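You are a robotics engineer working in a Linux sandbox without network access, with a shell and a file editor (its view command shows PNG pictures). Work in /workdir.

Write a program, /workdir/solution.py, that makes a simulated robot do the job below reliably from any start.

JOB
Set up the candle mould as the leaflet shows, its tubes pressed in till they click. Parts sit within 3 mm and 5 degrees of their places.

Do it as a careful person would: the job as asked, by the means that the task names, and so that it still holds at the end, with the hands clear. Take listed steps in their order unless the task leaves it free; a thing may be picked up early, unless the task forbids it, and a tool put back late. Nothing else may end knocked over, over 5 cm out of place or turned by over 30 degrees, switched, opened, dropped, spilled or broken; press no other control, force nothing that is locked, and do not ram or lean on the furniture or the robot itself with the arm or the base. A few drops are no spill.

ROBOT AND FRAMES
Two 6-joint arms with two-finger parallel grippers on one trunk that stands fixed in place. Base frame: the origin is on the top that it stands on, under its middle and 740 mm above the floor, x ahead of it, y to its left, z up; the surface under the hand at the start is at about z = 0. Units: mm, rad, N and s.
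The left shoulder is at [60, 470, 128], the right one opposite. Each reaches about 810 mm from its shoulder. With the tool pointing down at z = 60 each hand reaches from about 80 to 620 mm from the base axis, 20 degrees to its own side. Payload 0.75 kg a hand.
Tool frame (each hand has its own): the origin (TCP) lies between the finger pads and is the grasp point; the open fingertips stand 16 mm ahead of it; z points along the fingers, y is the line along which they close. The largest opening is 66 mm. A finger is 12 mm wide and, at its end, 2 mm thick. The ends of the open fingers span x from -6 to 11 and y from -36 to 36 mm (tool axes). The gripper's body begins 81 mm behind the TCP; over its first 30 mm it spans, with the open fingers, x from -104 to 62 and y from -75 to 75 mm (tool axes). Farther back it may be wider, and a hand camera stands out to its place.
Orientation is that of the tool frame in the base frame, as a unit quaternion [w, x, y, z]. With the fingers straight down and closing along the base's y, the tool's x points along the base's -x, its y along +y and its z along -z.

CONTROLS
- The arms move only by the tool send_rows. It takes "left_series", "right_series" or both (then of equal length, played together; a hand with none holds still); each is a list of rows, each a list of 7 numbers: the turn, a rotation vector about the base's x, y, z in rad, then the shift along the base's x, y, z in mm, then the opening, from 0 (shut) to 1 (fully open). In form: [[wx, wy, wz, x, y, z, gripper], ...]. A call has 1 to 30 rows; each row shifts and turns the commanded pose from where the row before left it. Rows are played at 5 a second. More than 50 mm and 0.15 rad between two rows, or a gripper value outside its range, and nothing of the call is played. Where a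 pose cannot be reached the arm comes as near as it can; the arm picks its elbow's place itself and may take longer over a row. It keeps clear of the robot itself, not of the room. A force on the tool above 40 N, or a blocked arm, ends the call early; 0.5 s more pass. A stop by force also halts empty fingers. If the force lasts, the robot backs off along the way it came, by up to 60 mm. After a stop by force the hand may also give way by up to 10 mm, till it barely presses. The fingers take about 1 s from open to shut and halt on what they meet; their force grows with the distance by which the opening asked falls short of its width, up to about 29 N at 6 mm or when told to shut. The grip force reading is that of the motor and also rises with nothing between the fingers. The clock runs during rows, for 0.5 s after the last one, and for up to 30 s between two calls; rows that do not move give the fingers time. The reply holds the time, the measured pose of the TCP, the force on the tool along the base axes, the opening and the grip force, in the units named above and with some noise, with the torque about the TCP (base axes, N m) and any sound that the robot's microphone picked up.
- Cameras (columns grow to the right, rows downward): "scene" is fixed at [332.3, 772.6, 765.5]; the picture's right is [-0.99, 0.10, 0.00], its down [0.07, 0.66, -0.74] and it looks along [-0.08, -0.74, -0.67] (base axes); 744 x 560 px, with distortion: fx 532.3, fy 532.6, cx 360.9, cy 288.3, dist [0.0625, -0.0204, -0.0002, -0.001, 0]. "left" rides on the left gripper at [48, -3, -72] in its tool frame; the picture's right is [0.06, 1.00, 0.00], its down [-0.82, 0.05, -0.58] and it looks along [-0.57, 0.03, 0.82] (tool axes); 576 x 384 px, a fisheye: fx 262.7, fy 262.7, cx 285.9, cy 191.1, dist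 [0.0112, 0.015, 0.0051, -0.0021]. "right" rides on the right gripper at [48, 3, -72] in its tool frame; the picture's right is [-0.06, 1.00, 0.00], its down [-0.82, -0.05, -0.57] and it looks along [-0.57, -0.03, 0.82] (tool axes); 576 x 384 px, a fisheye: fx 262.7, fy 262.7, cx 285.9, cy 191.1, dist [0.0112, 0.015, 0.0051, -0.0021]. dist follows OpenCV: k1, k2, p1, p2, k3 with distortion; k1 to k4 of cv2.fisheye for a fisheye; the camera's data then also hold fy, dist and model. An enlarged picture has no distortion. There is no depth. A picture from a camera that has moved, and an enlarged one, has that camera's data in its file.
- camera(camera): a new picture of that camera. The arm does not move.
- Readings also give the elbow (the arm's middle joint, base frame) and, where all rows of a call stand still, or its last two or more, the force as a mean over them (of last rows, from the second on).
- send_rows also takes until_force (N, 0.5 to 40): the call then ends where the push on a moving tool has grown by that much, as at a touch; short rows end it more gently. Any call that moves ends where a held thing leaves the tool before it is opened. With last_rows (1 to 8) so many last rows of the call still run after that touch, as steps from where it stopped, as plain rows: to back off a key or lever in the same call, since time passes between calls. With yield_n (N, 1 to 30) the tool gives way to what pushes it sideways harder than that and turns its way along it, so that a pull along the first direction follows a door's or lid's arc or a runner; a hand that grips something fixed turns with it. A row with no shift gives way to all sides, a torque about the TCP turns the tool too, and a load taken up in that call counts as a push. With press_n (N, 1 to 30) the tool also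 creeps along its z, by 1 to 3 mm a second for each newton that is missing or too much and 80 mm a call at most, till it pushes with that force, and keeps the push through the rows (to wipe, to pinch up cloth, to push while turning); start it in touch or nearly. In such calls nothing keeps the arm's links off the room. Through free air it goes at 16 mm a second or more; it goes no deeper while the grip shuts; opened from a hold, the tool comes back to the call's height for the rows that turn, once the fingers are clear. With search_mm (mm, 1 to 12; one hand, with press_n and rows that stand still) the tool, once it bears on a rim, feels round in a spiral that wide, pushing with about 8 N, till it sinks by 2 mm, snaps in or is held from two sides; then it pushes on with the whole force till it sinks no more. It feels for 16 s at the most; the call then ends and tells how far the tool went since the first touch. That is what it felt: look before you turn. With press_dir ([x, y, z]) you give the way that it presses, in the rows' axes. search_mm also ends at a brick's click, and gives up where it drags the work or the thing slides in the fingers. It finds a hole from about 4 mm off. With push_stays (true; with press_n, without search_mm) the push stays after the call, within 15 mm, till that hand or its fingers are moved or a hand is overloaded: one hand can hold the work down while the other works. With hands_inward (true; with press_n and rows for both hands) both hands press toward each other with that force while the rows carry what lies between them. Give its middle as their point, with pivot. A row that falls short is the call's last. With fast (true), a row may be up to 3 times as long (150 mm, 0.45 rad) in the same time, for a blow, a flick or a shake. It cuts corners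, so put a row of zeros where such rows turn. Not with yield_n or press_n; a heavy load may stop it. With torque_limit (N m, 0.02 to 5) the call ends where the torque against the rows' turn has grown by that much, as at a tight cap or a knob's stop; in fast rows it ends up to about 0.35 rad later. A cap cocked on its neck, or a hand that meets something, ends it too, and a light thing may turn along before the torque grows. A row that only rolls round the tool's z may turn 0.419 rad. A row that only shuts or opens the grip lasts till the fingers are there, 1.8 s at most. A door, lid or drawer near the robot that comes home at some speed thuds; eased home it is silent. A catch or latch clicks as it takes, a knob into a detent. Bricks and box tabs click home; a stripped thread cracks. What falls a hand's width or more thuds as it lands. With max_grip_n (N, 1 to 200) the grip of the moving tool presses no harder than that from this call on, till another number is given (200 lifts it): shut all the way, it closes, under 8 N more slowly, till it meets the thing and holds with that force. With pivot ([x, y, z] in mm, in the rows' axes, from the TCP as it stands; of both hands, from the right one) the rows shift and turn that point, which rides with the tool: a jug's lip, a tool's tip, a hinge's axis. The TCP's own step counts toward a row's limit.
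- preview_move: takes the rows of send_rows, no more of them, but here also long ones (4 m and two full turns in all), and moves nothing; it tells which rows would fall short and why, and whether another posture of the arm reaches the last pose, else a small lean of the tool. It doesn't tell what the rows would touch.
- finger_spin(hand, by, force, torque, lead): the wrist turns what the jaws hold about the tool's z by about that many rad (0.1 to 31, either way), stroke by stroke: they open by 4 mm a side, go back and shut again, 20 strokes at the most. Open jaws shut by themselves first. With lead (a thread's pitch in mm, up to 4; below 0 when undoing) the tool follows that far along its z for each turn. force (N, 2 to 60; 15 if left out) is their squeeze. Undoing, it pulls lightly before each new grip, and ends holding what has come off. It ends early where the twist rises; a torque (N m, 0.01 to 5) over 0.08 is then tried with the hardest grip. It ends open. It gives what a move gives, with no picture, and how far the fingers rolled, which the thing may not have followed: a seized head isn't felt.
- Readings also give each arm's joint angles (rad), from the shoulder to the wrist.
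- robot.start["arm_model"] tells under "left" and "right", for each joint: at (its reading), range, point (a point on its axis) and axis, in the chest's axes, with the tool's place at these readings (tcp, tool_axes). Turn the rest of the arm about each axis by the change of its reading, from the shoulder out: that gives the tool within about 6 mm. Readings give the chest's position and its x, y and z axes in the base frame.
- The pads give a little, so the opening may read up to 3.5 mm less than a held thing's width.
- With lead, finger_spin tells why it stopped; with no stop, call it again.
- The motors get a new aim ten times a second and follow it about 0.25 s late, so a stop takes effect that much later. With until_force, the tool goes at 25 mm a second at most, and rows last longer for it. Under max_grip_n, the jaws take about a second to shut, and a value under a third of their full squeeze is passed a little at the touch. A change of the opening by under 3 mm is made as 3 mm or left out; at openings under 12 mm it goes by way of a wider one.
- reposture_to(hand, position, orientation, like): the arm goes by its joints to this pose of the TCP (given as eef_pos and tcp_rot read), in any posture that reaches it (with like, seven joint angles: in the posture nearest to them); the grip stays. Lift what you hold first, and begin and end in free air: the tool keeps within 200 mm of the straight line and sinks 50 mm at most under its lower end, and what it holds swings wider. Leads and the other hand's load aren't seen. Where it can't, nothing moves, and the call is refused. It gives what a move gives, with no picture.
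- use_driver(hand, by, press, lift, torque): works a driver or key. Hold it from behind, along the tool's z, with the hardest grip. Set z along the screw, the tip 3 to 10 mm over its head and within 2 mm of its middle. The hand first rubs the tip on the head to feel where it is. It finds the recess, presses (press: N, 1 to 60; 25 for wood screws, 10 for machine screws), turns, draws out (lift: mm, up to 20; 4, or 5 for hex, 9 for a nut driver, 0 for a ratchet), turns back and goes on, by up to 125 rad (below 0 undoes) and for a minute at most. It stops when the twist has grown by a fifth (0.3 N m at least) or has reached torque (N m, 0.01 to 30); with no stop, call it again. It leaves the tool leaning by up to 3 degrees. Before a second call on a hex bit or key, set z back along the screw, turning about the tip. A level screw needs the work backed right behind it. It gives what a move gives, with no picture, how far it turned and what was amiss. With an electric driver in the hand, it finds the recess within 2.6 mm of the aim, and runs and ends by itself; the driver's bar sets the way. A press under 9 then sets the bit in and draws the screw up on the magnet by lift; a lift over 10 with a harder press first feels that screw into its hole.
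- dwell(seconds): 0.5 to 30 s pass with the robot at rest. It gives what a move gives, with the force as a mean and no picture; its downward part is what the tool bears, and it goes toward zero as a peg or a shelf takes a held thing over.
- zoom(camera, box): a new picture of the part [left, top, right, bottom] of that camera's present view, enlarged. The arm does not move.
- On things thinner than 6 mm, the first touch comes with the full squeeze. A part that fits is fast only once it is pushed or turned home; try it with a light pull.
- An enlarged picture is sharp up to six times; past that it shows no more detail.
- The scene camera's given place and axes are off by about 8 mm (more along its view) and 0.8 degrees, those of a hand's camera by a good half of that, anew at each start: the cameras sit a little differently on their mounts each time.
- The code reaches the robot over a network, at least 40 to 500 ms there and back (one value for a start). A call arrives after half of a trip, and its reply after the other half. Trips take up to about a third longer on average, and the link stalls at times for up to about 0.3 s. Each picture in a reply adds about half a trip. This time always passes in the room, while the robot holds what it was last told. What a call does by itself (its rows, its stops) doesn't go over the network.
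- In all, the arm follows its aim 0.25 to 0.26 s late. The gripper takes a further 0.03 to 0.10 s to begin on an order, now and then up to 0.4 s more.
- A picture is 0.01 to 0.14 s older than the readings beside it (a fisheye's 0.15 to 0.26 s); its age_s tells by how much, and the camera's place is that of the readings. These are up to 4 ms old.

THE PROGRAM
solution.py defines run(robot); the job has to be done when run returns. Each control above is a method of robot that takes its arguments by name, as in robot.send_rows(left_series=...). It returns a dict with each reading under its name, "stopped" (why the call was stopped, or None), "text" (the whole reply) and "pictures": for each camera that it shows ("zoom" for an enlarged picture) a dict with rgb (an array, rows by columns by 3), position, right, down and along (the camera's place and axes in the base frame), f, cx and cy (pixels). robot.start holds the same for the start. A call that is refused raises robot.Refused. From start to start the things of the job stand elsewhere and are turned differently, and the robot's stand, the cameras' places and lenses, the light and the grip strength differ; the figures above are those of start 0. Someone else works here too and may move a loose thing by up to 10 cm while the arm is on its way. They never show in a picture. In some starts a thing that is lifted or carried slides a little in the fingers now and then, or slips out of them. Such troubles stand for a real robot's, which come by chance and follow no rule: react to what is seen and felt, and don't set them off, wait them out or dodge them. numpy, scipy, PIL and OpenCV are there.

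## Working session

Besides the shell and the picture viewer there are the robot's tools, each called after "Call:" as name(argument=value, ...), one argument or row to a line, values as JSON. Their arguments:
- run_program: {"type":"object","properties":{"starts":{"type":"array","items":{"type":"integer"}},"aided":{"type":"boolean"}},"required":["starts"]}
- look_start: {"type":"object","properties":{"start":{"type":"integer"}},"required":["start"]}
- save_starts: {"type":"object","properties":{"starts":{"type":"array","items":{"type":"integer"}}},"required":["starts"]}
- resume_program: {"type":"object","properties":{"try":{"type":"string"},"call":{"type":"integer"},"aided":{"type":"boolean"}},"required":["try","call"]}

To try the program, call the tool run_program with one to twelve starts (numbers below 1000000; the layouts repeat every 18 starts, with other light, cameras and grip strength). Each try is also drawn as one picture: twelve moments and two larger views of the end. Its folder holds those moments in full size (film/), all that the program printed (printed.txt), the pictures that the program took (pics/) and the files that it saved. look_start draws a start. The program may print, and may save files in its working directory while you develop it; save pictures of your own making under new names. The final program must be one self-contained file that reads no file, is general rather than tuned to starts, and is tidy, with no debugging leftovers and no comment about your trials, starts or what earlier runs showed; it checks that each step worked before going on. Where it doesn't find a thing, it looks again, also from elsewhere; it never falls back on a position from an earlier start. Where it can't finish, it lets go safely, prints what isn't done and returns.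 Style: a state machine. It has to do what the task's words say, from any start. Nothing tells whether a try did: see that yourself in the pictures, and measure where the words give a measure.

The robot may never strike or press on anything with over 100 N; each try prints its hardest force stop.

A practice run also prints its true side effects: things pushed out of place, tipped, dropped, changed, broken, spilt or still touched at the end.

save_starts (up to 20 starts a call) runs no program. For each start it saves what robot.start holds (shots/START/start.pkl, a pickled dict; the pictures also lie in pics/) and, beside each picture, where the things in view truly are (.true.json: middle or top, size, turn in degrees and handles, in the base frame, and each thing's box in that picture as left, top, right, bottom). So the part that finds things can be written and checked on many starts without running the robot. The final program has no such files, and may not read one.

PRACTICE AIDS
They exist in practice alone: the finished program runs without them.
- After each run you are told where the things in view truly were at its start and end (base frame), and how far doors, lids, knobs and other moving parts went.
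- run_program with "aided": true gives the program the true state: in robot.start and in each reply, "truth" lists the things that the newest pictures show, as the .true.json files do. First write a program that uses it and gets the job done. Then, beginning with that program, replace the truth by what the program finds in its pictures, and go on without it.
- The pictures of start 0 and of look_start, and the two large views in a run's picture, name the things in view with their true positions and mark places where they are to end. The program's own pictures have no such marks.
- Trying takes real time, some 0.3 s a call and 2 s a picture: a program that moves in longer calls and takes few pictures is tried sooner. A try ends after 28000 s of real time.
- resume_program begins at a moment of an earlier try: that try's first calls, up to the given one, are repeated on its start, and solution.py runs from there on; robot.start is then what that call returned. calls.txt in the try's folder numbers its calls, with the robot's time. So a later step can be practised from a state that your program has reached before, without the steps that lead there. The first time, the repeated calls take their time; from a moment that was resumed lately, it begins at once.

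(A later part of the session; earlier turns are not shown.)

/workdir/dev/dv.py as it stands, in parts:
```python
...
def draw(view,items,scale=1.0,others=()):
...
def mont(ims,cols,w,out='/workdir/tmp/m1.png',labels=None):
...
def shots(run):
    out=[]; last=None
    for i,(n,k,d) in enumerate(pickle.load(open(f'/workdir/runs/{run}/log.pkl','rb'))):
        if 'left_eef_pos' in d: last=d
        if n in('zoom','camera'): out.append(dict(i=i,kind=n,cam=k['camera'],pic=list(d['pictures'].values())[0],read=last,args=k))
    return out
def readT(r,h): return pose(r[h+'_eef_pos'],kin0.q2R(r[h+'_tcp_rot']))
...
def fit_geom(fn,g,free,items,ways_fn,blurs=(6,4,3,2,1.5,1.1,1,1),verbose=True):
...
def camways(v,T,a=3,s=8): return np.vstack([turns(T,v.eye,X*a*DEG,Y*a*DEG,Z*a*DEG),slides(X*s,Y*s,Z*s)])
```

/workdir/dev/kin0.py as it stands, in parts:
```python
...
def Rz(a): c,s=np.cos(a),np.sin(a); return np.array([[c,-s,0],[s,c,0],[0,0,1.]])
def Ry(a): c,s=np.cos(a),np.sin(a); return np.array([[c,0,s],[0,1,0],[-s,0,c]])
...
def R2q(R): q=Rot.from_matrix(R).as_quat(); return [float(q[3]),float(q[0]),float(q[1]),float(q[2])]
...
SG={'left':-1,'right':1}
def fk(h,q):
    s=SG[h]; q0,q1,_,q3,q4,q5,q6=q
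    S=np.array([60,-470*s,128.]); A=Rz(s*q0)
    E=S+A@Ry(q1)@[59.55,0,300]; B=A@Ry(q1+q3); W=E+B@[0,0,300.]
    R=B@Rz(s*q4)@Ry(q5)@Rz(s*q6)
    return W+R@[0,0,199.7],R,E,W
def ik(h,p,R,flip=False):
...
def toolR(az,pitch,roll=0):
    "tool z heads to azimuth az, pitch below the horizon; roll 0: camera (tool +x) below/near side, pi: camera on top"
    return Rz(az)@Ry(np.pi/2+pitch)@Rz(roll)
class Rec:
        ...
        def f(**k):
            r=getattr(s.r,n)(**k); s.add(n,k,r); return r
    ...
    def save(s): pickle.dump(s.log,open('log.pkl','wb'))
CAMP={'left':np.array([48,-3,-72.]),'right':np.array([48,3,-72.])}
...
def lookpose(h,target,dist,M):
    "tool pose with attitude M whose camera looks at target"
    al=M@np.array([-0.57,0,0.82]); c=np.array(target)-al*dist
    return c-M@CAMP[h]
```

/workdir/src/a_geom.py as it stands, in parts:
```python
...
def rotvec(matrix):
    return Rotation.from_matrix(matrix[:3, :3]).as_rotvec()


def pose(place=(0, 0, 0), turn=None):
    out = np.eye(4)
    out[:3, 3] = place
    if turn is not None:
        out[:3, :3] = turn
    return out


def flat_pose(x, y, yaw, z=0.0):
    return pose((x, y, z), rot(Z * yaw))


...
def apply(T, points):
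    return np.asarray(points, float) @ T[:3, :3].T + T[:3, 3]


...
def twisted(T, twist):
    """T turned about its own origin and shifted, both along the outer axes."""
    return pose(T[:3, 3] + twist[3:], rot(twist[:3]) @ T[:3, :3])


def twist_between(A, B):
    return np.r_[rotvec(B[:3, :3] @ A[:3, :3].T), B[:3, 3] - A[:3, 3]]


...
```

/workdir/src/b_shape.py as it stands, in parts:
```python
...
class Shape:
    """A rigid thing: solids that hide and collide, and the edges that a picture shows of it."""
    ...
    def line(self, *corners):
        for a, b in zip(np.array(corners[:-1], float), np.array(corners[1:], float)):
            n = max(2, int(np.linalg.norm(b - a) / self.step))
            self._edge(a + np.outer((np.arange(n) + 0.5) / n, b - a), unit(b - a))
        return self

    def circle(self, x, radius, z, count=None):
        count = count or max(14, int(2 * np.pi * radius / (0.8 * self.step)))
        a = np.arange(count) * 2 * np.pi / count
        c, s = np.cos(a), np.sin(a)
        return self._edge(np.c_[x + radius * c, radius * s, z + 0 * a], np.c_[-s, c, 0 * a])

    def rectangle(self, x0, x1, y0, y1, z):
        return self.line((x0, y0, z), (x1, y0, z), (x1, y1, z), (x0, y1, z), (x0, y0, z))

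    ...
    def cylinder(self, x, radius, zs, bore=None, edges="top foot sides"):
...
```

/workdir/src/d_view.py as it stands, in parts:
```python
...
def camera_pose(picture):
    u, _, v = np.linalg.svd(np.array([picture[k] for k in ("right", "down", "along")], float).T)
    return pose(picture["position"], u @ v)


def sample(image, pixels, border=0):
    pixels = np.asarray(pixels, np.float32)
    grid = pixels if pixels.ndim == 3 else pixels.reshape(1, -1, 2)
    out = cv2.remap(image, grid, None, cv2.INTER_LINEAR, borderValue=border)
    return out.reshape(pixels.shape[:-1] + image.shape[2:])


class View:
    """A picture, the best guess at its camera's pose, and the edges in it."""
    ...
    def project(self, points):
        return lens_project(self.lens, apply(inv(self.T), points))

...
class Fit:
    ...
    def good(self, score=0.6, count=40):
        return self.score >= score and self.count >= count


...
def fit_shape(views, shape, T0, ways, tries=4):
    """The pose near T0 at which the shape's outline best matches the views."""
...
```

View /workdir/tmp/m1.png

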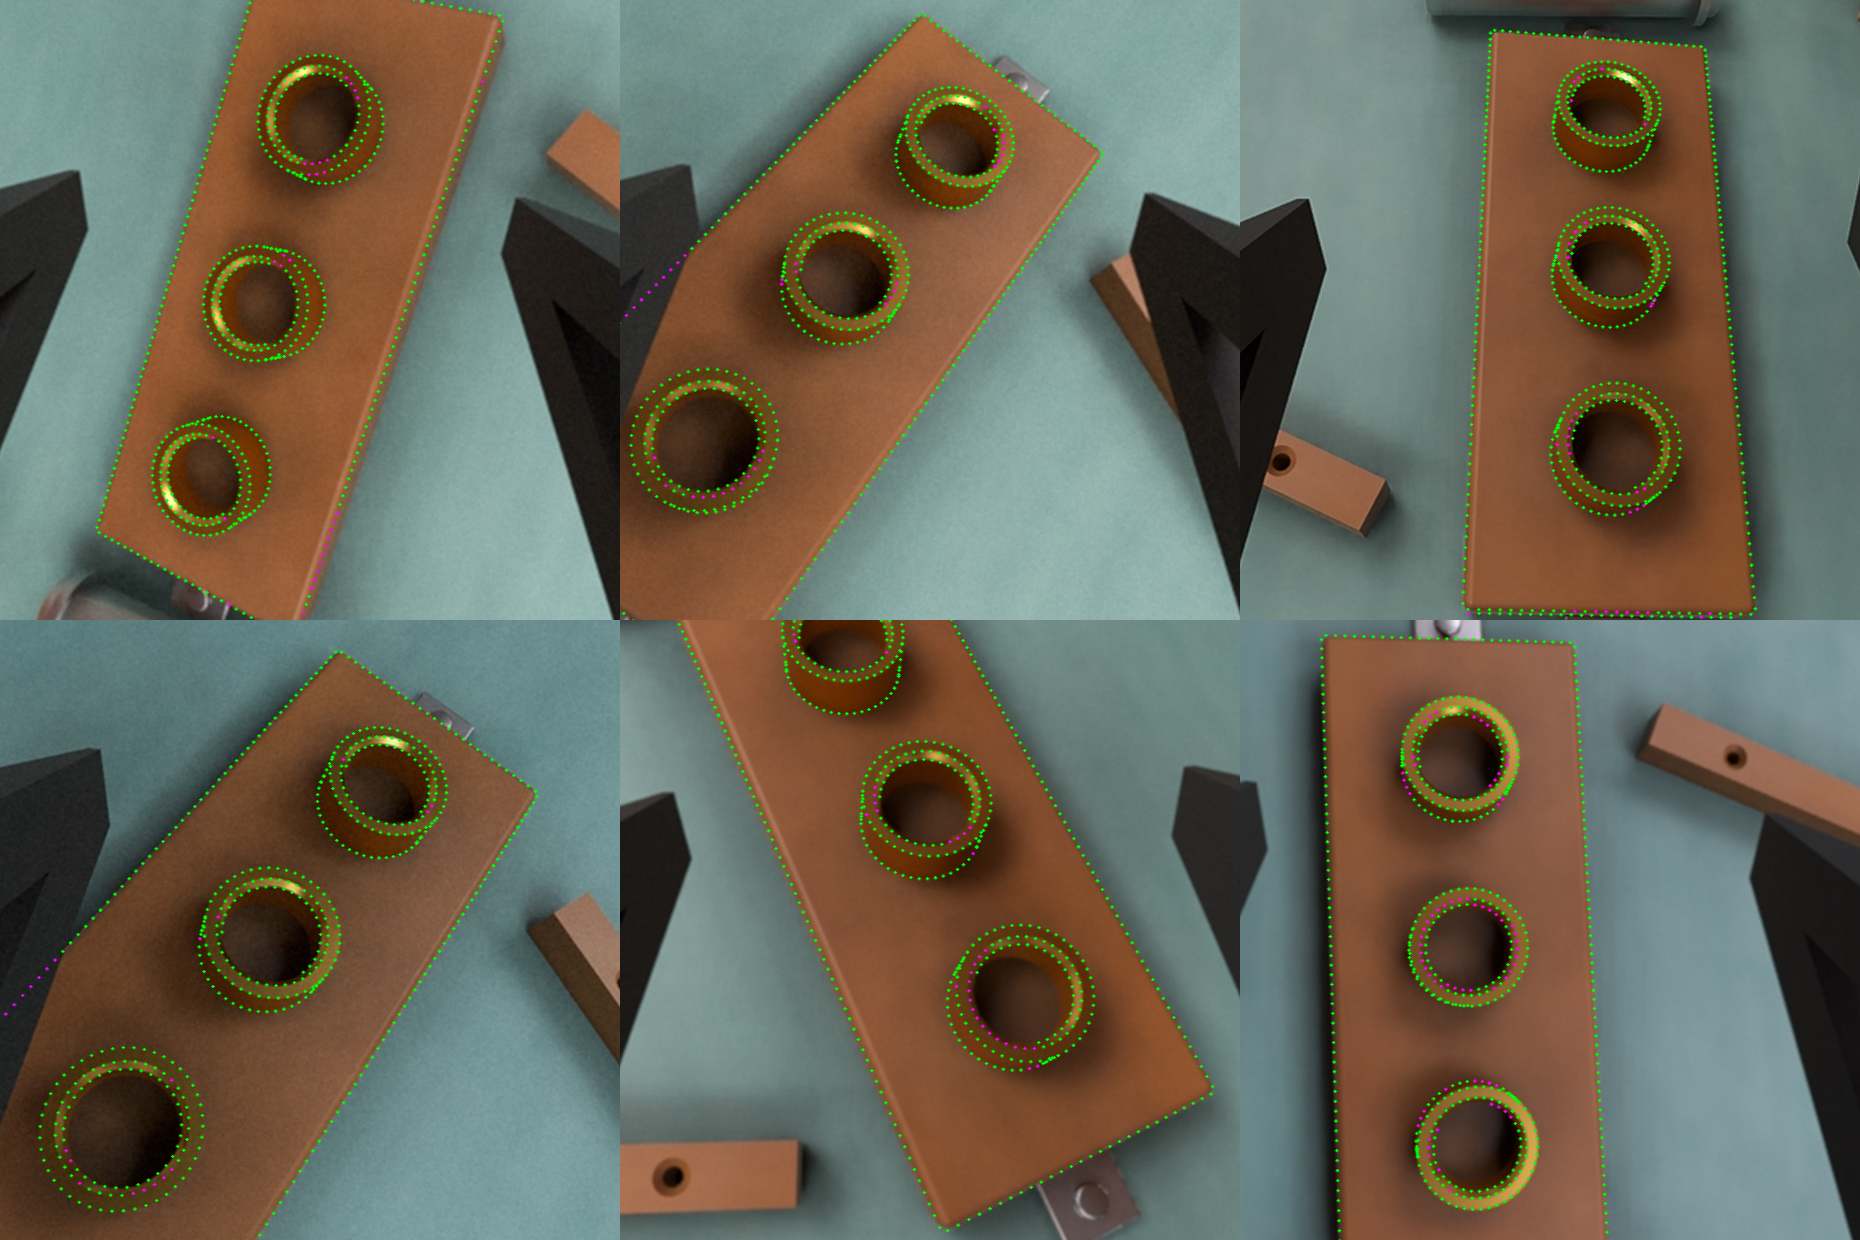

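```bash
cd /workdir; cat > tmp/g2.py <<'E'
exec(open('/workdir/dev/dv.py').read())
def sy(a): return (-a,a)
def pan(g):
    L,W=g['L'],g['W']
    s=Shape(2.5).box(sy(L),sy(W),(0,g['t']),holes=[(x,0,g['r']) for x in (-g['p'],0,g['p'])],edges='foot')
    for x in (-g['p'],0,g['p']): s.circle(x,g['r'],g['t']).circle(x,g['r2'],0)
    for k in (-1,1):
        s.box(sy(g['Li']),(k*g['Wi'],k*W),(0,g['h']),edges='top')
        s.box((k*g['Li'],k*L),sy(W),(0,g['H']),edges='top posts')
        s.box((k*g['Ls'],k*g['Li']),sy(g['Wo']),(g['t'],g['hs']),edges='')
        s.line((k*g['Ls'],-g['Wc'],g['hs']),(k*g['Ls'],g['Wc'],g['hs']))
        for j in (-1,1):
            s.box((k*g['Ls'],k*g['Li']),(j*g['Wc'],j*g['Wo']),(g['t'],g['hc']),edges='top')
            s.line((k*g['Ls'],j*g['Wo'],g['t']),(k*g['Ls'],j*g['Wo'],g['hc']))
    return s
def bar(g):
    s=Shape(2.5).box(sy(g['L']),sy(g['W']),(0,g['H']),holes=[(x,0,g['r']) for x in (-g['p'],0,g['p'])])
    for x in (-g['p'],0,g['p']): s.circle(x,g['r'],g['H']).circle(x,g['ri'],g['H']-g['c'])
    return s
def tube(g):
    s=Shape(2.5).cylinder(0,g['r'],(g['z0'],g['f0']),edges='sides').circle(0,g['rb'],0)
    s.cylinder(0,g['R'],(g['f0'],g['f1'])).cylinder(0,g['rn'],(g['f1'],g['n1']),bore=g['ri'],edges='').circle(0,g['rt'],120).circle(0,g['ri'],120)
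    return s
def block(g):
    s=Shape().box(sy(90),sy(25),(0,22))
    for x in (-g['p'],0,g['p']): s.circle(x,g['r'],22)
    return s
def pins(g):
    s=Shape().box(sy(85),sy(25),(0,50))
    for x in (-60,0,60):
        s.circle(x,g['rh'],50).cylinder(x,g['r'],(55,g['z0']),edges='sides').cylinder(x,g['R'],(g['z0'],g['z1']),edges='foot sides').circle(x,g['R2'],g['z2'])
    return s
def lying(x,y,yaw): 
    T=pose((x,y,14),rot(Z*yaw)@rot(Y*89*DEG)); return T@pose((0,0,-60))
G={'pan':(pan,dict(L=95,W=27,t=3.1,p=60,r=14.2,r2=14.2,Li=92.1,Wi=24.3,h=15.1,H=25.1,Ls=80.1,Wc=9.1,Wo=12.6,hs=14.1,hc=24.1),['L'],[flat_pose(183,-248,-74*DEG)],0),
'bar':(bar,dict(L=90.5,W=8,H=18,p=60,r=4.3,ri=2.6,c=2),['L'],[flat_pose(156,9,-23*DEG)],1),
'tube':(tube,dict(r=12.7,z0=2.1,rb=11.2,f0=111.1,f1=114.1,R=16.1,rn=12.6,n1=118.1,rt=11.1,ri=9.1),[],[lying(369,496,a*DEG) for a in (141,-39,51,-129)],2),
'block':(block,dict(p=60,r=14.1),[],[flat_pose(280,320,-90*DEG)],3),
'pins':(pins,dict(rh=2.6,r=1.6,z0=133.1,z1=150.1,R=8.02,R2=5.6,z2=153),[],[flat_pose(484,261,-113*DEG)],4)}
ims=[]; R={}
D={run:[s for s in shots(run) if s['kind']=='zoom'][-35:-10] for run in ('005_start7','005_start25','005_start43')}
for name,(fn,g,fixed,Ts,k) in G.items():
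    items=[]
    for run in D:
        for s in D[run][5*k:5*k+5]:
            v=View(s['pic'])
            fs=[fit_shape([(v,())],fn(g),T,camways(v,T),6) for T in Ts]; f=max(fs,key=lambda f:f.merit)
            if name=='tube': print(np.array([x.merit for x in fs]),f.score)
            if f.good(.45): items.append([v,f.T,()])
    print(name,len(items))
    for i in range(2): g=fit_geom(fn,g,[k for k in g if k not in fixed],items,camways,blurs=(3,2,1.5,1.1,1,1,1))
    R[name]=(g,[(v.lens,T) for v,T,_ in items])
    ims+=[draw(v,[(fn(g),T)],1.5) for v,T,_ in items[:8:4]]
pickle.dump(R,open('tmp/geo.pkl','wb'))
mont(ims[:6]+ims[8:],4,490)
E
python3 tmp/g2.py
```

```text
pan 15
{'L': 95.0, 'W': 26.52, 't': 3.18, 'p': 60.07, 'r': 13.63, 'r2': 14.83, 'Li': 93.43, 'Wi': 24.17, 'h': 15.8, 'H': 24.47, 'Ls': 80.06, 'Wc': 8.45, 'Wo': 13.15, 'hs': 14.69, 'hc': 24.62}
{'L': 95.0, 'W': 26.43, 't': 3.0, 'p': 60.05, 'r': 13.59, 'r2': 14.83, 'Li': 93.49, 'Wi': 24.1, 'h': 15.74, 'H': 24.25, 'Ls': 80.01, 'Wc': 8.41, 'Wo': 13.12, 'hs': 14.51, 'hc': 24.51}
bar 15
{'L': 90.5, 'W': 8.04, 'H': 17.65, 'p': 59.86, 'r': 4.39, 'ri': 2.41, 'c': 2.09}
{'L': 90.5, 'W': 8.05, 'H': 17.65, 'p': 59.86, 'r': 4.39, 'ri': 2.41, 'c': 2.09}
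[-inf 0.11 0.41 0.28] 0.7193877551020408
[0.05 0.04 0.37 0.31] 0.6567164179104478
[0.2  0.04 0.51 0.32] 0.8505154639175257
[0.05 -inf 0.47 0.34] 0.8160377358490566
[0.05 0.04 0.35 0.28] 0.5959595959595959
[0.03 0.11 0.37 0.29] 0.7025641025641025
[0.05 0.06 0.34 0.29] 0.665
[0.14 0.15 0.47 0.3 ] 0.8031088082901554
[0.03 0.03 0.38 0.33] 0.7
[0.05 0.05 0.34 0.28] 0.6262626262626263
[0.05 0.11 0.47 0.35] 0.7704081632653061
[0.06 0.08 0.42 0.35] 0.6435643564356436
[0.21 0.09 0.56 0.4 ] 0.8144329896907216
[0.06 0.06 0.54 0.41] 0.7857142857142857
[0.04 0.05 0.41 0.3 ] 0.582089552238806
tube 15
{'r': 12.94, 'z0': 2.1, 'rb': 12.29, 'f0': 109.92, 'f1': 114.01, 'R': 16.33, 'rn': 12.6, 'n1': 118.1, 'rt': 11.57, 'ri': 11.57}
{'r': 12.95, 'z0': 2.1, 'rb': 12.43, 'f0': 109.92, 'f1': 114.01, 'R': 16.34, 'rn': 12.6, 'n1': 118.1, 'rt': 11.57, 'ri': 11.57}
block 15
{'p': 59.79, 'r': 13.96}
{'p': 59.79, 'r': 13.96}
pins 15
{'rh': 3.38, 'r': 1.89, 'z0': 135.68, 'z1': 150.1, 'R': 7.79, 'R2': 5.87, 'z2': 153.73}
{'rh': 3.38, 'r': 1.89, 'z0': 135.68, 'z1': 150.1, 'R': 7.79, 'R2': 5.87, 'z2': 153.73}
```

View /workdir/tmp/m1.png

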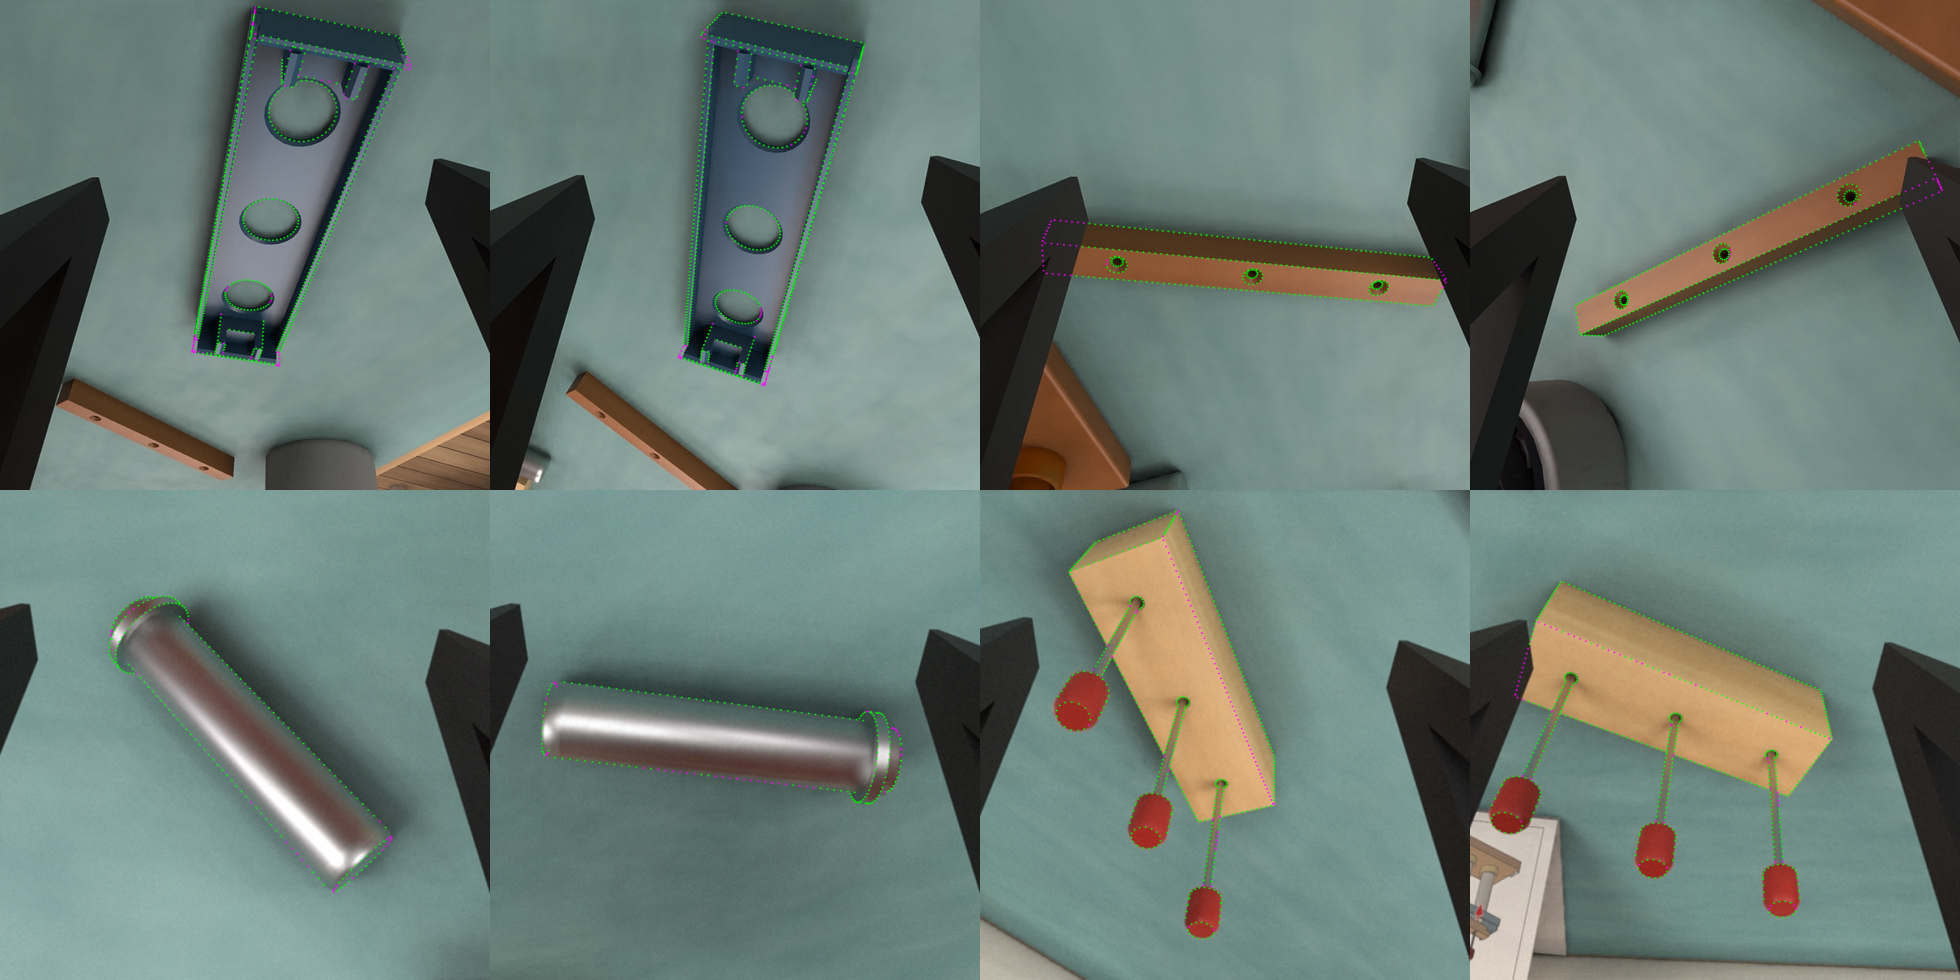

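```bash
cd /workdir; cat > tmp/k1.py <<'E'
exec(open('/workdir/dev/dv.py').read())
def base():
    s=Shape().box((-104.7,104.7),(-42.1,42.1),(0,18.2),edges='top').rectangle(-104.9,104.9,-41.9,41.9,1.1)
    for x in (-60,0,60): s.cylinder(x,17.9,(20,35.7),bore=13.15).circle(x,13.15,33.8).circle(x,14.7,35.7)
    return s
out={}
for run in ('005_start7','005_start25','005_start43'):
    log=pickle.load(open(f'runs/{run}/log.pkl','rb')); st=log[0][2]
    for h in ('left','right'): 
        TC=inv(readT(st,h))@camera_pose(st['pictures'][h]); print(run,h,TC[:3,3],rotvec(TC)/DEG, st['pictures'][h]['f'],st['pictures'][h]['cx'])
    L=[]
    for s in [s for s in shots(run) if s['kind']=='zoom'][:-35]:
        v=View(s['pic']); B=flat_pose(310,45,np.pi/2); f=fit_shape([(v,())],base(),B,camways(v,B),6)
        if f.good(.62): L.append(dict(i=s['i'],h=s['cam'],C=v.T,seen=f.T,cov=f.cov,q=np.array(s['read'][s['cam']+'_joint angles']),tool=readT(s['read'],s['cam']),F=s['read'][s['cam']+'_wrist_force'],Tq=s['read'][s['cam']+'_wrist_torque'],name='base',score=f.score))
    out[run]=L; print(len(L),np.mean([l['score'] for l in L]))
pickle.dump(out,open('tmp/k1.pkl','wb'))
E
python3 tmp/k1.py; cat > tmp/k2.py <<'E'
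exec(open('/workdir/dev/dv.py').read())
from scipy.optimize import least_squares
D=pickle.load(open('tmp/k1.pkl','rb'))
def FK(h,q): p,R,_,_=kin0.fk(h,q); return pose(p,R)
J=[0,1,3,4,5,6]
def frames(h,q):
    s=kin0.SG[h]; p,R,E,W=kin0.fk(h,q); A=kin0.Rz(s*q[0]); B=A@kin0.Ry(q[1]+q[3]); C=B@kin0.Rz(s*q[4])
    S=np.array([60,-470*s,128.])
    return [(S,s*Z),(S,A[:,1]),(E,A[:,1]),(W,s*B[:,2]),(W,C[:,1]),(W,s*R[:,2])],S,E,W,p,R
def grav(h,q):
    fr,S,E,W,p,R=frames(h,q)
    ms=[(0.8,S+(E-S)*.7,1),(0.75,E+(W-E)*.55,2),(0.9,W+R@[-10,0,85],5)]
    return np.array([sum(m*9.81*np.cross(c-o,-Z)@a for m,c,k in ms if k>=j)/1000 for j,(o,a) in enumerate(fr)])
for run,L in D.items():
    for h in ('left','right'):
        M=[l for l in L if l['h']==h]
        TC=inv(M[0]['tool'])@M[0]['C']; TC=twisted(TC,np.mean([twist_between(TC,inv(l['tool'])@l['C']) for l in M],0))
        for l in M:
            T=l['C']@inv(TC); l['qq']=min([kin0.ik(h,T[:3,3],T[:3,:3],f) for f in (0,1)],key=lambda q:np.abs(q-l['q']).sum()); l['g']=grav(h,l['qq'])
        for mode in (0,1,2):
            def res(x,full=False):
                B=flat_pose(x[0],x[1],x[2]); E=twisted(np.eye(4),x[3:9]); r=[]
                for l in M:
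                    q=l['qq'].copy(); q[J]+=x[9:15]+(mode>0)*x[15:21]*l['g']+(mode>1)*x[21:27]*np.tanh(l['g']/0.05)
                    C=FK(h,q)@TC@E; Cm=B@inv(l['seen'])@l['C']
                    tw=twist_between(C@inv(TC),Cm@inv(TC)); r.append(tw*[57.3,57.3,57.3,1,1,1])
                r=np.array(r)
                if full: return r
                return np.r_[(r/[.4,.4,.4,1.5,1.5,1.5]).ravel(),x[3:6]/.008,x[6:9]/5,x[9:15]/.05,x[15:21]/.03,x[21:]/.02,(x[2]-np.pi/2)/.001]
            x=least_squares(res,np.r_[300,35,np.pi/2,np.zeros(24)],loss='soft_l1').x; r=res(x,True)
            print(run[9:],h,mode,'rms',r.std(0),'B',x[:2])
            if mode==2: print('    cam',x[3:6]/DEG,x[6:9],'\n    off',x[9:15]/DEG,'k',x[15:21]/DEG,'bl',x[21:]/DEG)
        if run=='005_start7':
            for l,rr in list(zip(M,r))[-12:]:
                Cm=flat_pose(*x[:3])@inv(l['seen'])@l['C']; T=Cm@inv(TC@twisted(np.eye(4),x[3:9])); qt=min([kin0.ik(h,T[:3,3],T[:3,:3],f) for f in (0,1)],key=lambda q:np.abs(q-l['q']).sum())
                print('   ',l['i'],(l['qq']-M[-1]['qq'])[J]/DEG,(qt-l['qq'])[J]/DEG,rr)
E
python3 tmp/k2.py
```

```text
005_start7 left [ 47.8   -3.43 -72.3 ] [-28.1  -26.5   83.53] 262.7 285.9
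005_start7 right [ 47.13   2.64 -71.46] [-26.84 -28.53  90.08] 262.7 285.9
71 0.9100471766195117
005_start25 left [ 47.16  -2.34 -72.09] [-28.07 -26.51  83.59] 262.7 285.9
005_start25 right [ 47.99   2.68 -72.19] [-26.98 -28.46  90.25] 262.7 285.9
58 0.9138447991344926
005_start43 left [ 47.45  -2.28 -71.89] [-28.06 -26.5   83.57] 262.7 285.9
005_start43 right [ 47.63   2.93 -71.55] [-26.85 -28.49  90.16] 262.7 285.9
71 0.9083340762518185
7 left 0 rms [0.15 0.29 0.17 0.79 0.29 0.7 ] B [304.22  50.9 ]
7 left 1 rms [0.17 0.3  0.15 0.71 0.32 0.61] B [304.66  50.35]
7 left 2 rms [0.18 0.28 0.14 0.75 0.31 0.58] B [304.51  50.3 ]
    cam [-0.14 -0.05 -0.03] [ 1.11  0.04 -7.41] 
    off [-0.2   0.06  0.18 -0.16  1.62 -0.33] k [ 0.   -0.03  0.01 -0.85 -0.35  0.01] bl [0.   0.01 0.03 0.15 0.02 0.17]
    129 [ -0.92  -0.36  -0.76 -42.76   1.61  41.79] [-0.19 -0.01  0.3   2.24  1.65 -2.86] [-0.18 -0.09 -0.04  0.05 -0.41  0.2 ]
    131 [ -0.15  -0.98   0.1  -40.42   0.99  39.92] [-0.13 -0.04  0.46  4.    1.43 -4.54] [-0.17 -0.14  0.14  0.    0.16 -0.28]
    133 [ -0.68  -0.93   0.09 -39.01   1.37  38.15] [-0.12 -0.15  0.53  3.82  1.56 -4.27] [-0.27 -0.04  0.09 -0.58  0.25  0.06]
    135 [ -0.39   0.05  -1.07 -42.04   1.26  41.38] [-0.16 -0.02  0.33  2.68  1.51 -3.23] [-0.18 -0.11  0.09  0.2  -0.21  0.11]
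    137 [ -0.43  -0.79  -1.23 -43.84   1.54  42.95] [-0.14 -0.06  0.36  2.76  1.53 -3.74] [-0.08 -0.42 -0.2  -0.14 -0.28  0.33]
    139 [ -0.44   0.15   0.39 -33.37   1.39  32.57] [-0.16  0.06  0.52  5.85  1.67 -6.15] [-0.37  0.05  0.21 -0.08 -0.09 -0.75]
    141 [ -0.48   0.08   0.31 -34.85   1.43  33.82] [-0.1   0.03  0.45  4.16  1.56 -4.64] [-0.19 -0.05  0.09 -0.34 -0.2  -0.67]
    143 [ -0.51   0.07   0.29 -22.38   1.62  21.86] [-0.12  0.01  0.44  1.28  1.65 -2.56] [ 0.32 -0.47 -0.4  -0.67  0.28 -1.33]
    145 [ -1.33   0.09  -0.13 -18.63   2.49  18.15] [-0.15 -0.04  0.43  0.35  1.67 -1.14] [ 0.17 -0.08 -0.11 -0.63  0.44 -1.09]
    147 [ -1.05   0.03  -0.11 -15.31   1.89  14.08] [-0.16  0.01  0.46  2.62  1.83 -3.16] [-0.12 -0.    0.03 -0.39  0.1  -0.87]
    149 [-0.27  0.01  0.08 -3.36  0.43  3.38] [-0.11  0.04  0.38  2.18  1.99 -3.32] [ 0.06 -0.41 -0.44 -0.84 -0.55 -0.62]
    151 [0. 0. 0. 0. 0. 0.] [ 0.03  0.04  0.58  4.34  1.95 -5.04] [ 0.04 -0.13 -0.19 -1.63 -0.09 -1.74]
7 right 0 rms [0.11 0.34 0.13 0.82 0.29 0.93] B [306.79  53.68]
7 right 1 rms [0.12 0.34 0.13 0.82 0.3  0.85] B [306.98  54.22]
7 right 2 rms [0.12 0.33 0.14 0.83 0.31 0.86] B [306.98  54.27]
    cam [ 0.17 -0.18 -0.07] [-4.96 -3.46  0.91] 
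    off [-0.87  0.27 -0.41  3.01  1.13  0.51] k [ 0.   -0.06  0.04  0.18  0.08  0.06] bl [ 0.    0.04 -0.06 -0.07 -0.06 -0.17]
    267 [-0.07  0.4  -0.54 -5.89  1.36  6.6 ] [-0.85 -0.03 -0.26  2.82  1.08  1.05] [ 0.18  0.32 -0.25 -0.19 -0.04  0.01]
    269 [ 0.34 -0.43  0.74 -7.4   1.48  8.32] [-0.8   0.02 -0.12 -0.25  1.06  3.64] [ 0.09 -0.17 -0.02 -0.14 -0.12 -0.52]
    271 [ 0.54  0.4  -0.18 -6.64  1.52  7.33] [-0.71  0.1  -0.18 -1.53  1.13  4.99] [ 0.16 -0.22 -0.09 -0.26  0.45 -0.53]
    273 [-0.06 -0.88  0.9  -7.92  1.3   8.87] [-0.73  0.03  0.03 -3.52  1.08  6.86] [ 0.19 -0.37 -0.05 -0.25 -0.19 -0.69]
    275 [-0.03 -1.19  0.17 -3.73  1.41  4.4 ] [-0.7  -0.03  0.04 -2.91  1.06  6.37] [ 0.22 -0.28 -0.1  -0.52 -0.23 -0.43]
    277 [ 0.12  0.06  0.69 -4.    1.58  4.97] [-0.76  0.08 -0.02 -4.32  0.98  6.96] [ 0.03 -0.92  0.33  0.26  0.15 -0.47]
    279 [  0.14   0.05   0.67 -11.54   1.01  12.37] [-0.74  0.05 -0.04 -2.22  1.16  6.08] [ 0.27  0.07 -0.35 -0.23 -0.22 -0.94]
    281 [ 0.15  0.07  0.63 -9.16  1.31 10.45] [-0.74  0.01  0.03 -3.08  1.05  6.36] [ 0.15 -0.37  0.02 -0.35 -0.23 -0.73]
    283 [ 0.11  0.01  0.38  8.88  1.25 -7.23] [-0.76  0.03 -0.08 -1.21  1.05  4.66] [ 0.05 -0.21 -0.13 -0.06 -0.34 -0.83]
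    285 [ 0.12  0.04  0.38 -2.51  1.64  3.61] [-0.72  0.01 -0.06  2.47  0.82  1.18] [ 0.07  0.28  0.17 -2.08  0.08 -1.37]
    287 [ 0.11 -0.05  0.31  3.26  0.17 -3.46] [-0.8   0.01 -0.29  0.06  1.13  3.33] [ 0.09 -0.21 -0.07  0.26  0.24  0.27]
    289 [0. 0. 0. 0. 0. 0.] [-0.75 -0.01  0.02 -3.57  1.04  6.76] [ 0.05 -0.42  0.04 -0.27 -0.41 -0.76]
25 left 0 rms [0.17 0.22 0.17 0.47 0.27 0.67] B [302.52  50.73]
25 left 1 rms [0.19 0.21 0.17 0.41 0.3  0.54] B [303.23  49.81]
25 left 2 rms [0.18 0.21 0.15 0.43 0.29 0.53] B [303.15  49.7 ]
    cam [ 0.14 -0.09 -0.01] [-8.56  1.85 10.02] 
    off [ 0.11  0.52  0.01 -0.21  1.7  -0.43] k [-0.   -0.06 -0.01 -0.54 -0.35  0.03] bl [-0.    0.08  0.    0.03  0.05  0.17]
25 right 0 rms [0.15 0.33 0.2  0.62 0.3  0.83] B [307.09  52.55]
25 right 1 rms [0.15 0.33 0.2  0.63 0.3  0.78] B [307.26  53.05]
25 right 2 rms [0.15 0.32 0.2  0.63 0.31 0.78] B [307.27  53.06]
    cam [ 0.37 -0.01 -0.  ] [-0.74  1.52  3.31] 
    off [-0.99  0.25 -0.15  2.97  1.2  -0.04] k [-0.   -0.04 -0.03  0.03  0.15  0.08] bl [ 0.    0.04 -0.02 -0.03 -0.05 -0.06]
43 left 0 rms [0.13 0.28 0.09 0.79 0.29 0.6 ] B [304.61  51.14]
43 left 1 rms [0.14 0.28 0.09 0.74 0.33 0.54] B [304.97  50.77]
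43 left 2 rms [0.15 0.27 0.08 0.77 0.33 0.52] B [304.89  50.75]
    cam [ 0.26 -0.05 -0.05] [ 4.49 -1.18 -7.27] 
    off [-0.17  0.    0.29 -0.11  1.62 -0.35] k [ 0.   -0.02 -0.03 -0.58 -0.31  0.01] bl [-0.    0.    0.05  0.11  0.02  0.04]
43 right 0 rms [0.11 0.34 0.12 0.85 0.32 0.87] B [307.24  53.45]
43 right 1 rms [0.12 0.34 0.12 0.85 0.34 0.81] B [307.43  53.98]
43 right 2 rms [0.12 0.32 0.13 0.87 0.35 0.82] B [307.4   54.05]
    cam [ 0.49 -0.22 -0.15] [ 1.81 -1.7  -9.26] 
    off [-0.98  0.26 -0.3   2.96  1.16  0.32] k [ 0.   -0.04 -0.    0.08  0.    0.08] bl [-0.    0.04 -0.05 -0.06 -0.03 -0.17]
```

```bash
cd /workdir; cat > solution.py <<'E'
import sys; sys.path.insert(0,'/workdir/dev')
from kin0 import *
from cam0 import *
def run(robot):
    R=Rec(robot)
    try:
        def go(h,p,M,q=None):
            q=ik(h,p,M) if q is None else q
            return R.reposture_to(hand=h,position=[float(x) for x in p],orientation=R2q(M),like=[float(x) for x in q])
        def zoom(h,b): return R.zoom(camera=h,box=[288-b,192-b,288+b,192+b])
        # right camera looks along +y
        M=toolR(np.pi/2,0.6,0); c=np.array([300,-180,250.]); go('right',c-M@CAMP['right'],M)
        for g in (1,0):
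            for a in (0,-np.pi/2,-np.pi):
                go('left',[300,170,170],toolR(a,np.pi/2)); R.send_rows(left_series=[[0,0,0,0,0,0,g]]*4); zoom('right',135)
                R.zoom(camera='right',box=[288-45,192-45-42,288+45,192+45-42])
        go('left',[300,330,300],toolR(0,1.5))
        # close looks at the pan's end
        tg=np.array([183,-248,15])+80*np.array([np.cos(-1.29),np.sin(-1.29),0])
        for az,pt,ro in ((0.9,1.3,0.8),(0.9,1.5,-2.0),(0.9,1.5,2.2)):
            M=toolR(az,pt,ro); p=lookpose('right',tg,170,M); go('right',p+[0,0,100],M); go('right',p,M); R.dwell(seconds=.5); zoom('right',60); go('right',p+[0,0,100],M)
        # mast and arms
        go('right',[400,-300,250],toolR(1.3,1.0,0)); R.camera(camera='right'); R.camera(camera='scene')
    finally: R.save()
E
```

```text
(no output)
```

Call:
run_program(
  starts=[7],
)

```text
start 7: the program crashed; ended at 30 s after 28 calls; force stops 0; side effects: none; picture: runs/006_start7/film.png
truly, at the start (base frame, mm): pouring pan middle [183.0, -248.0, 13.0], turned -74.0 degrees; wick bar middle [156.0, 9.0, 9.0], turned -23.0 degrees; wick pin middle [509.0, 315.0, 79.0], turned -113.0 degrees; wick pin middle [485.0, 260.0, 79.0], turned -113.0 degrees; wick pin middle [462.0, 205.0, 79.0], turned -113.0 degrees; mould tube middle [369.0, 496.0, 14.0], turned 141.0 degrees; mould tube middle [300.0, 187.0, 14.0], turned 94.0 degrees; mould tube middle [129.0, 315.0, 14.0], turned -52.0 degrees; tube block middle [280.0, 320.0, 11.0], turned -90.0 degrees; pin block middle [484.0, 261.0, 25.0], turned -113.0 degrees
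truly, at the end (base frame, mm): pouring pan middle [183.0, -248.0, 13.0], turned -74.0 degrees; wick bar middle [156.0, 9.0, 9.0], turned -23.0 degrees; wick pin middle [509.0, 315.0, 79.0], turned -113.0 degrees; wick pin middle [485.0, 260.0, 79.0], turned -113.0 degrees; wick pin middle [462.0, 205.0, 79.0], turned -113.0 degrees; mould tube middle [369.0, 496.0, 14.0], turned 141.0 degrees; mould tube middle [300.0, 187.0, 14.0], turned 94.0 degrees; mould tube middle [129.0, 315.0, 14.0], turned -52.0 degrees; tube block middle [280.0, 320.0, 11.0], turned -90.0 degrees; pin block middle [484.0, 261.0, 25.0], turned -113.0 degrees
Traceback (most recent call last):
  File "solution.py", line 21, in run
    M=toolR(az,pt,ro); p=lookpose('right',tg,170,M); go('right',p+[0,0,100],M); go('right',p,M); R.dwell(seconds=.5); zoom('right',60); go('right',p+[0,0,100],M)
                                                                                ~~^^^^^^^^^^^^^
  File "solution.py", line 9, in go
    return R.reposture_to(hand=h,position=[float(x) for x in p],orientation=R2q(M),like=[float(x) for x in q])
           ~~~~~~~~~~~~~~^^^^^^^^^^^^^^^^^^^^^^^^^^^^^^^^^^^^^^^^^^^^^^^^^^^^^^^^^^^^^^^^^^^^^^^^^^^^^^^^^^^^^
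  File "/workdir/dev/kin0.py", line 38, in f
    r=getattr(s.r,n)(**k); s.add(n,k,r); return r
Refused: it found no way there; nothing moved
```

```bash
cd /workdir; cat > tmp/g3.py <<'E'
exec(open('/workdir/dev/dv.py').read())
S=shots('006_start7'); J=[0,1,3,4,5,6]
off={'left':np.array([-0.2,0.06,0.18,-0.16,1.62,-0.33])*DEG,'right':np.array([-0.87,0.27,-0.41,3.01,1.13,0.51])*DEG}
E={'right':twisted(np.eye(4),np.r_[np.array([0.17,-0.18,-0.07])*DEG,-4.96,-3.46,0.91])}
def true(r,h):
    q=np.array(r[h+'_joint angles']); q[J]+=off[h]; p,R,_,_=kin0.fk(h,q); return pose(p,R)
ims=[]
for s,ax in ((S[0],0),(S[2],1),(S[8],1),(S[1],0),(S[3],1),(S[9],1)):
    C=true(s['read'],'right')@inv(readT(s['read'],'right'))@camera_pose(s['pic'])@E['right']; v=View(s['pic'],C); T=true(s['read'],'left')
    big=len(ims)<3; r=130 if big else 52; z0=-235 if big else -80; n=620; k=2*r/n
    a,z=np.meshgrid(-r+k*np.arange(n),z0+k*np.arange(n)); P=np.zeros((n,n,3)); P[...,ax]=a; P[...,2]=z
    im=sample(v.rgb,v.project(apply(T,P)))[:,:,::-1]; im=(255*(im/255.)**0.6).astype(np.uint8)
    st=20 if big else 10
    for t in range(-240,240,st):
        x=int((t+r)/k); y=int((t-z0)/k); ov=im.copy()
        cv2.line(ov,(x,0),(x,n),(0,255,0),1); cv2.line(ov,(0,y),(n,y),(0,255,0),1); im=cv2.addWeighted(im,.75,ov,.25,0)
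        cv2.putText(im,str(t),(x,n-4),0,.35,(0,255,255)); cv2.putText(im,str(t),(0,y),0,.35,(0,255,255))
    print(apply(inv(T),v.eye)); ims.append(im)
ims+=[s['pic']['rgb'][:,:,::-1] for s in S[12:15]]
mont(ims,3,620)
E
python3 tmp/g3.py
```

```text
[  -8.6  -353.86  -92.8 ]
[-353.73    2.81  -96.06]
[-353.42    3.08  -96.87]
[  -8.6  -353.86  -92.8 ]
[-353.63    2.81  -96.05]
[-353.32    3.08  -96.87]
```

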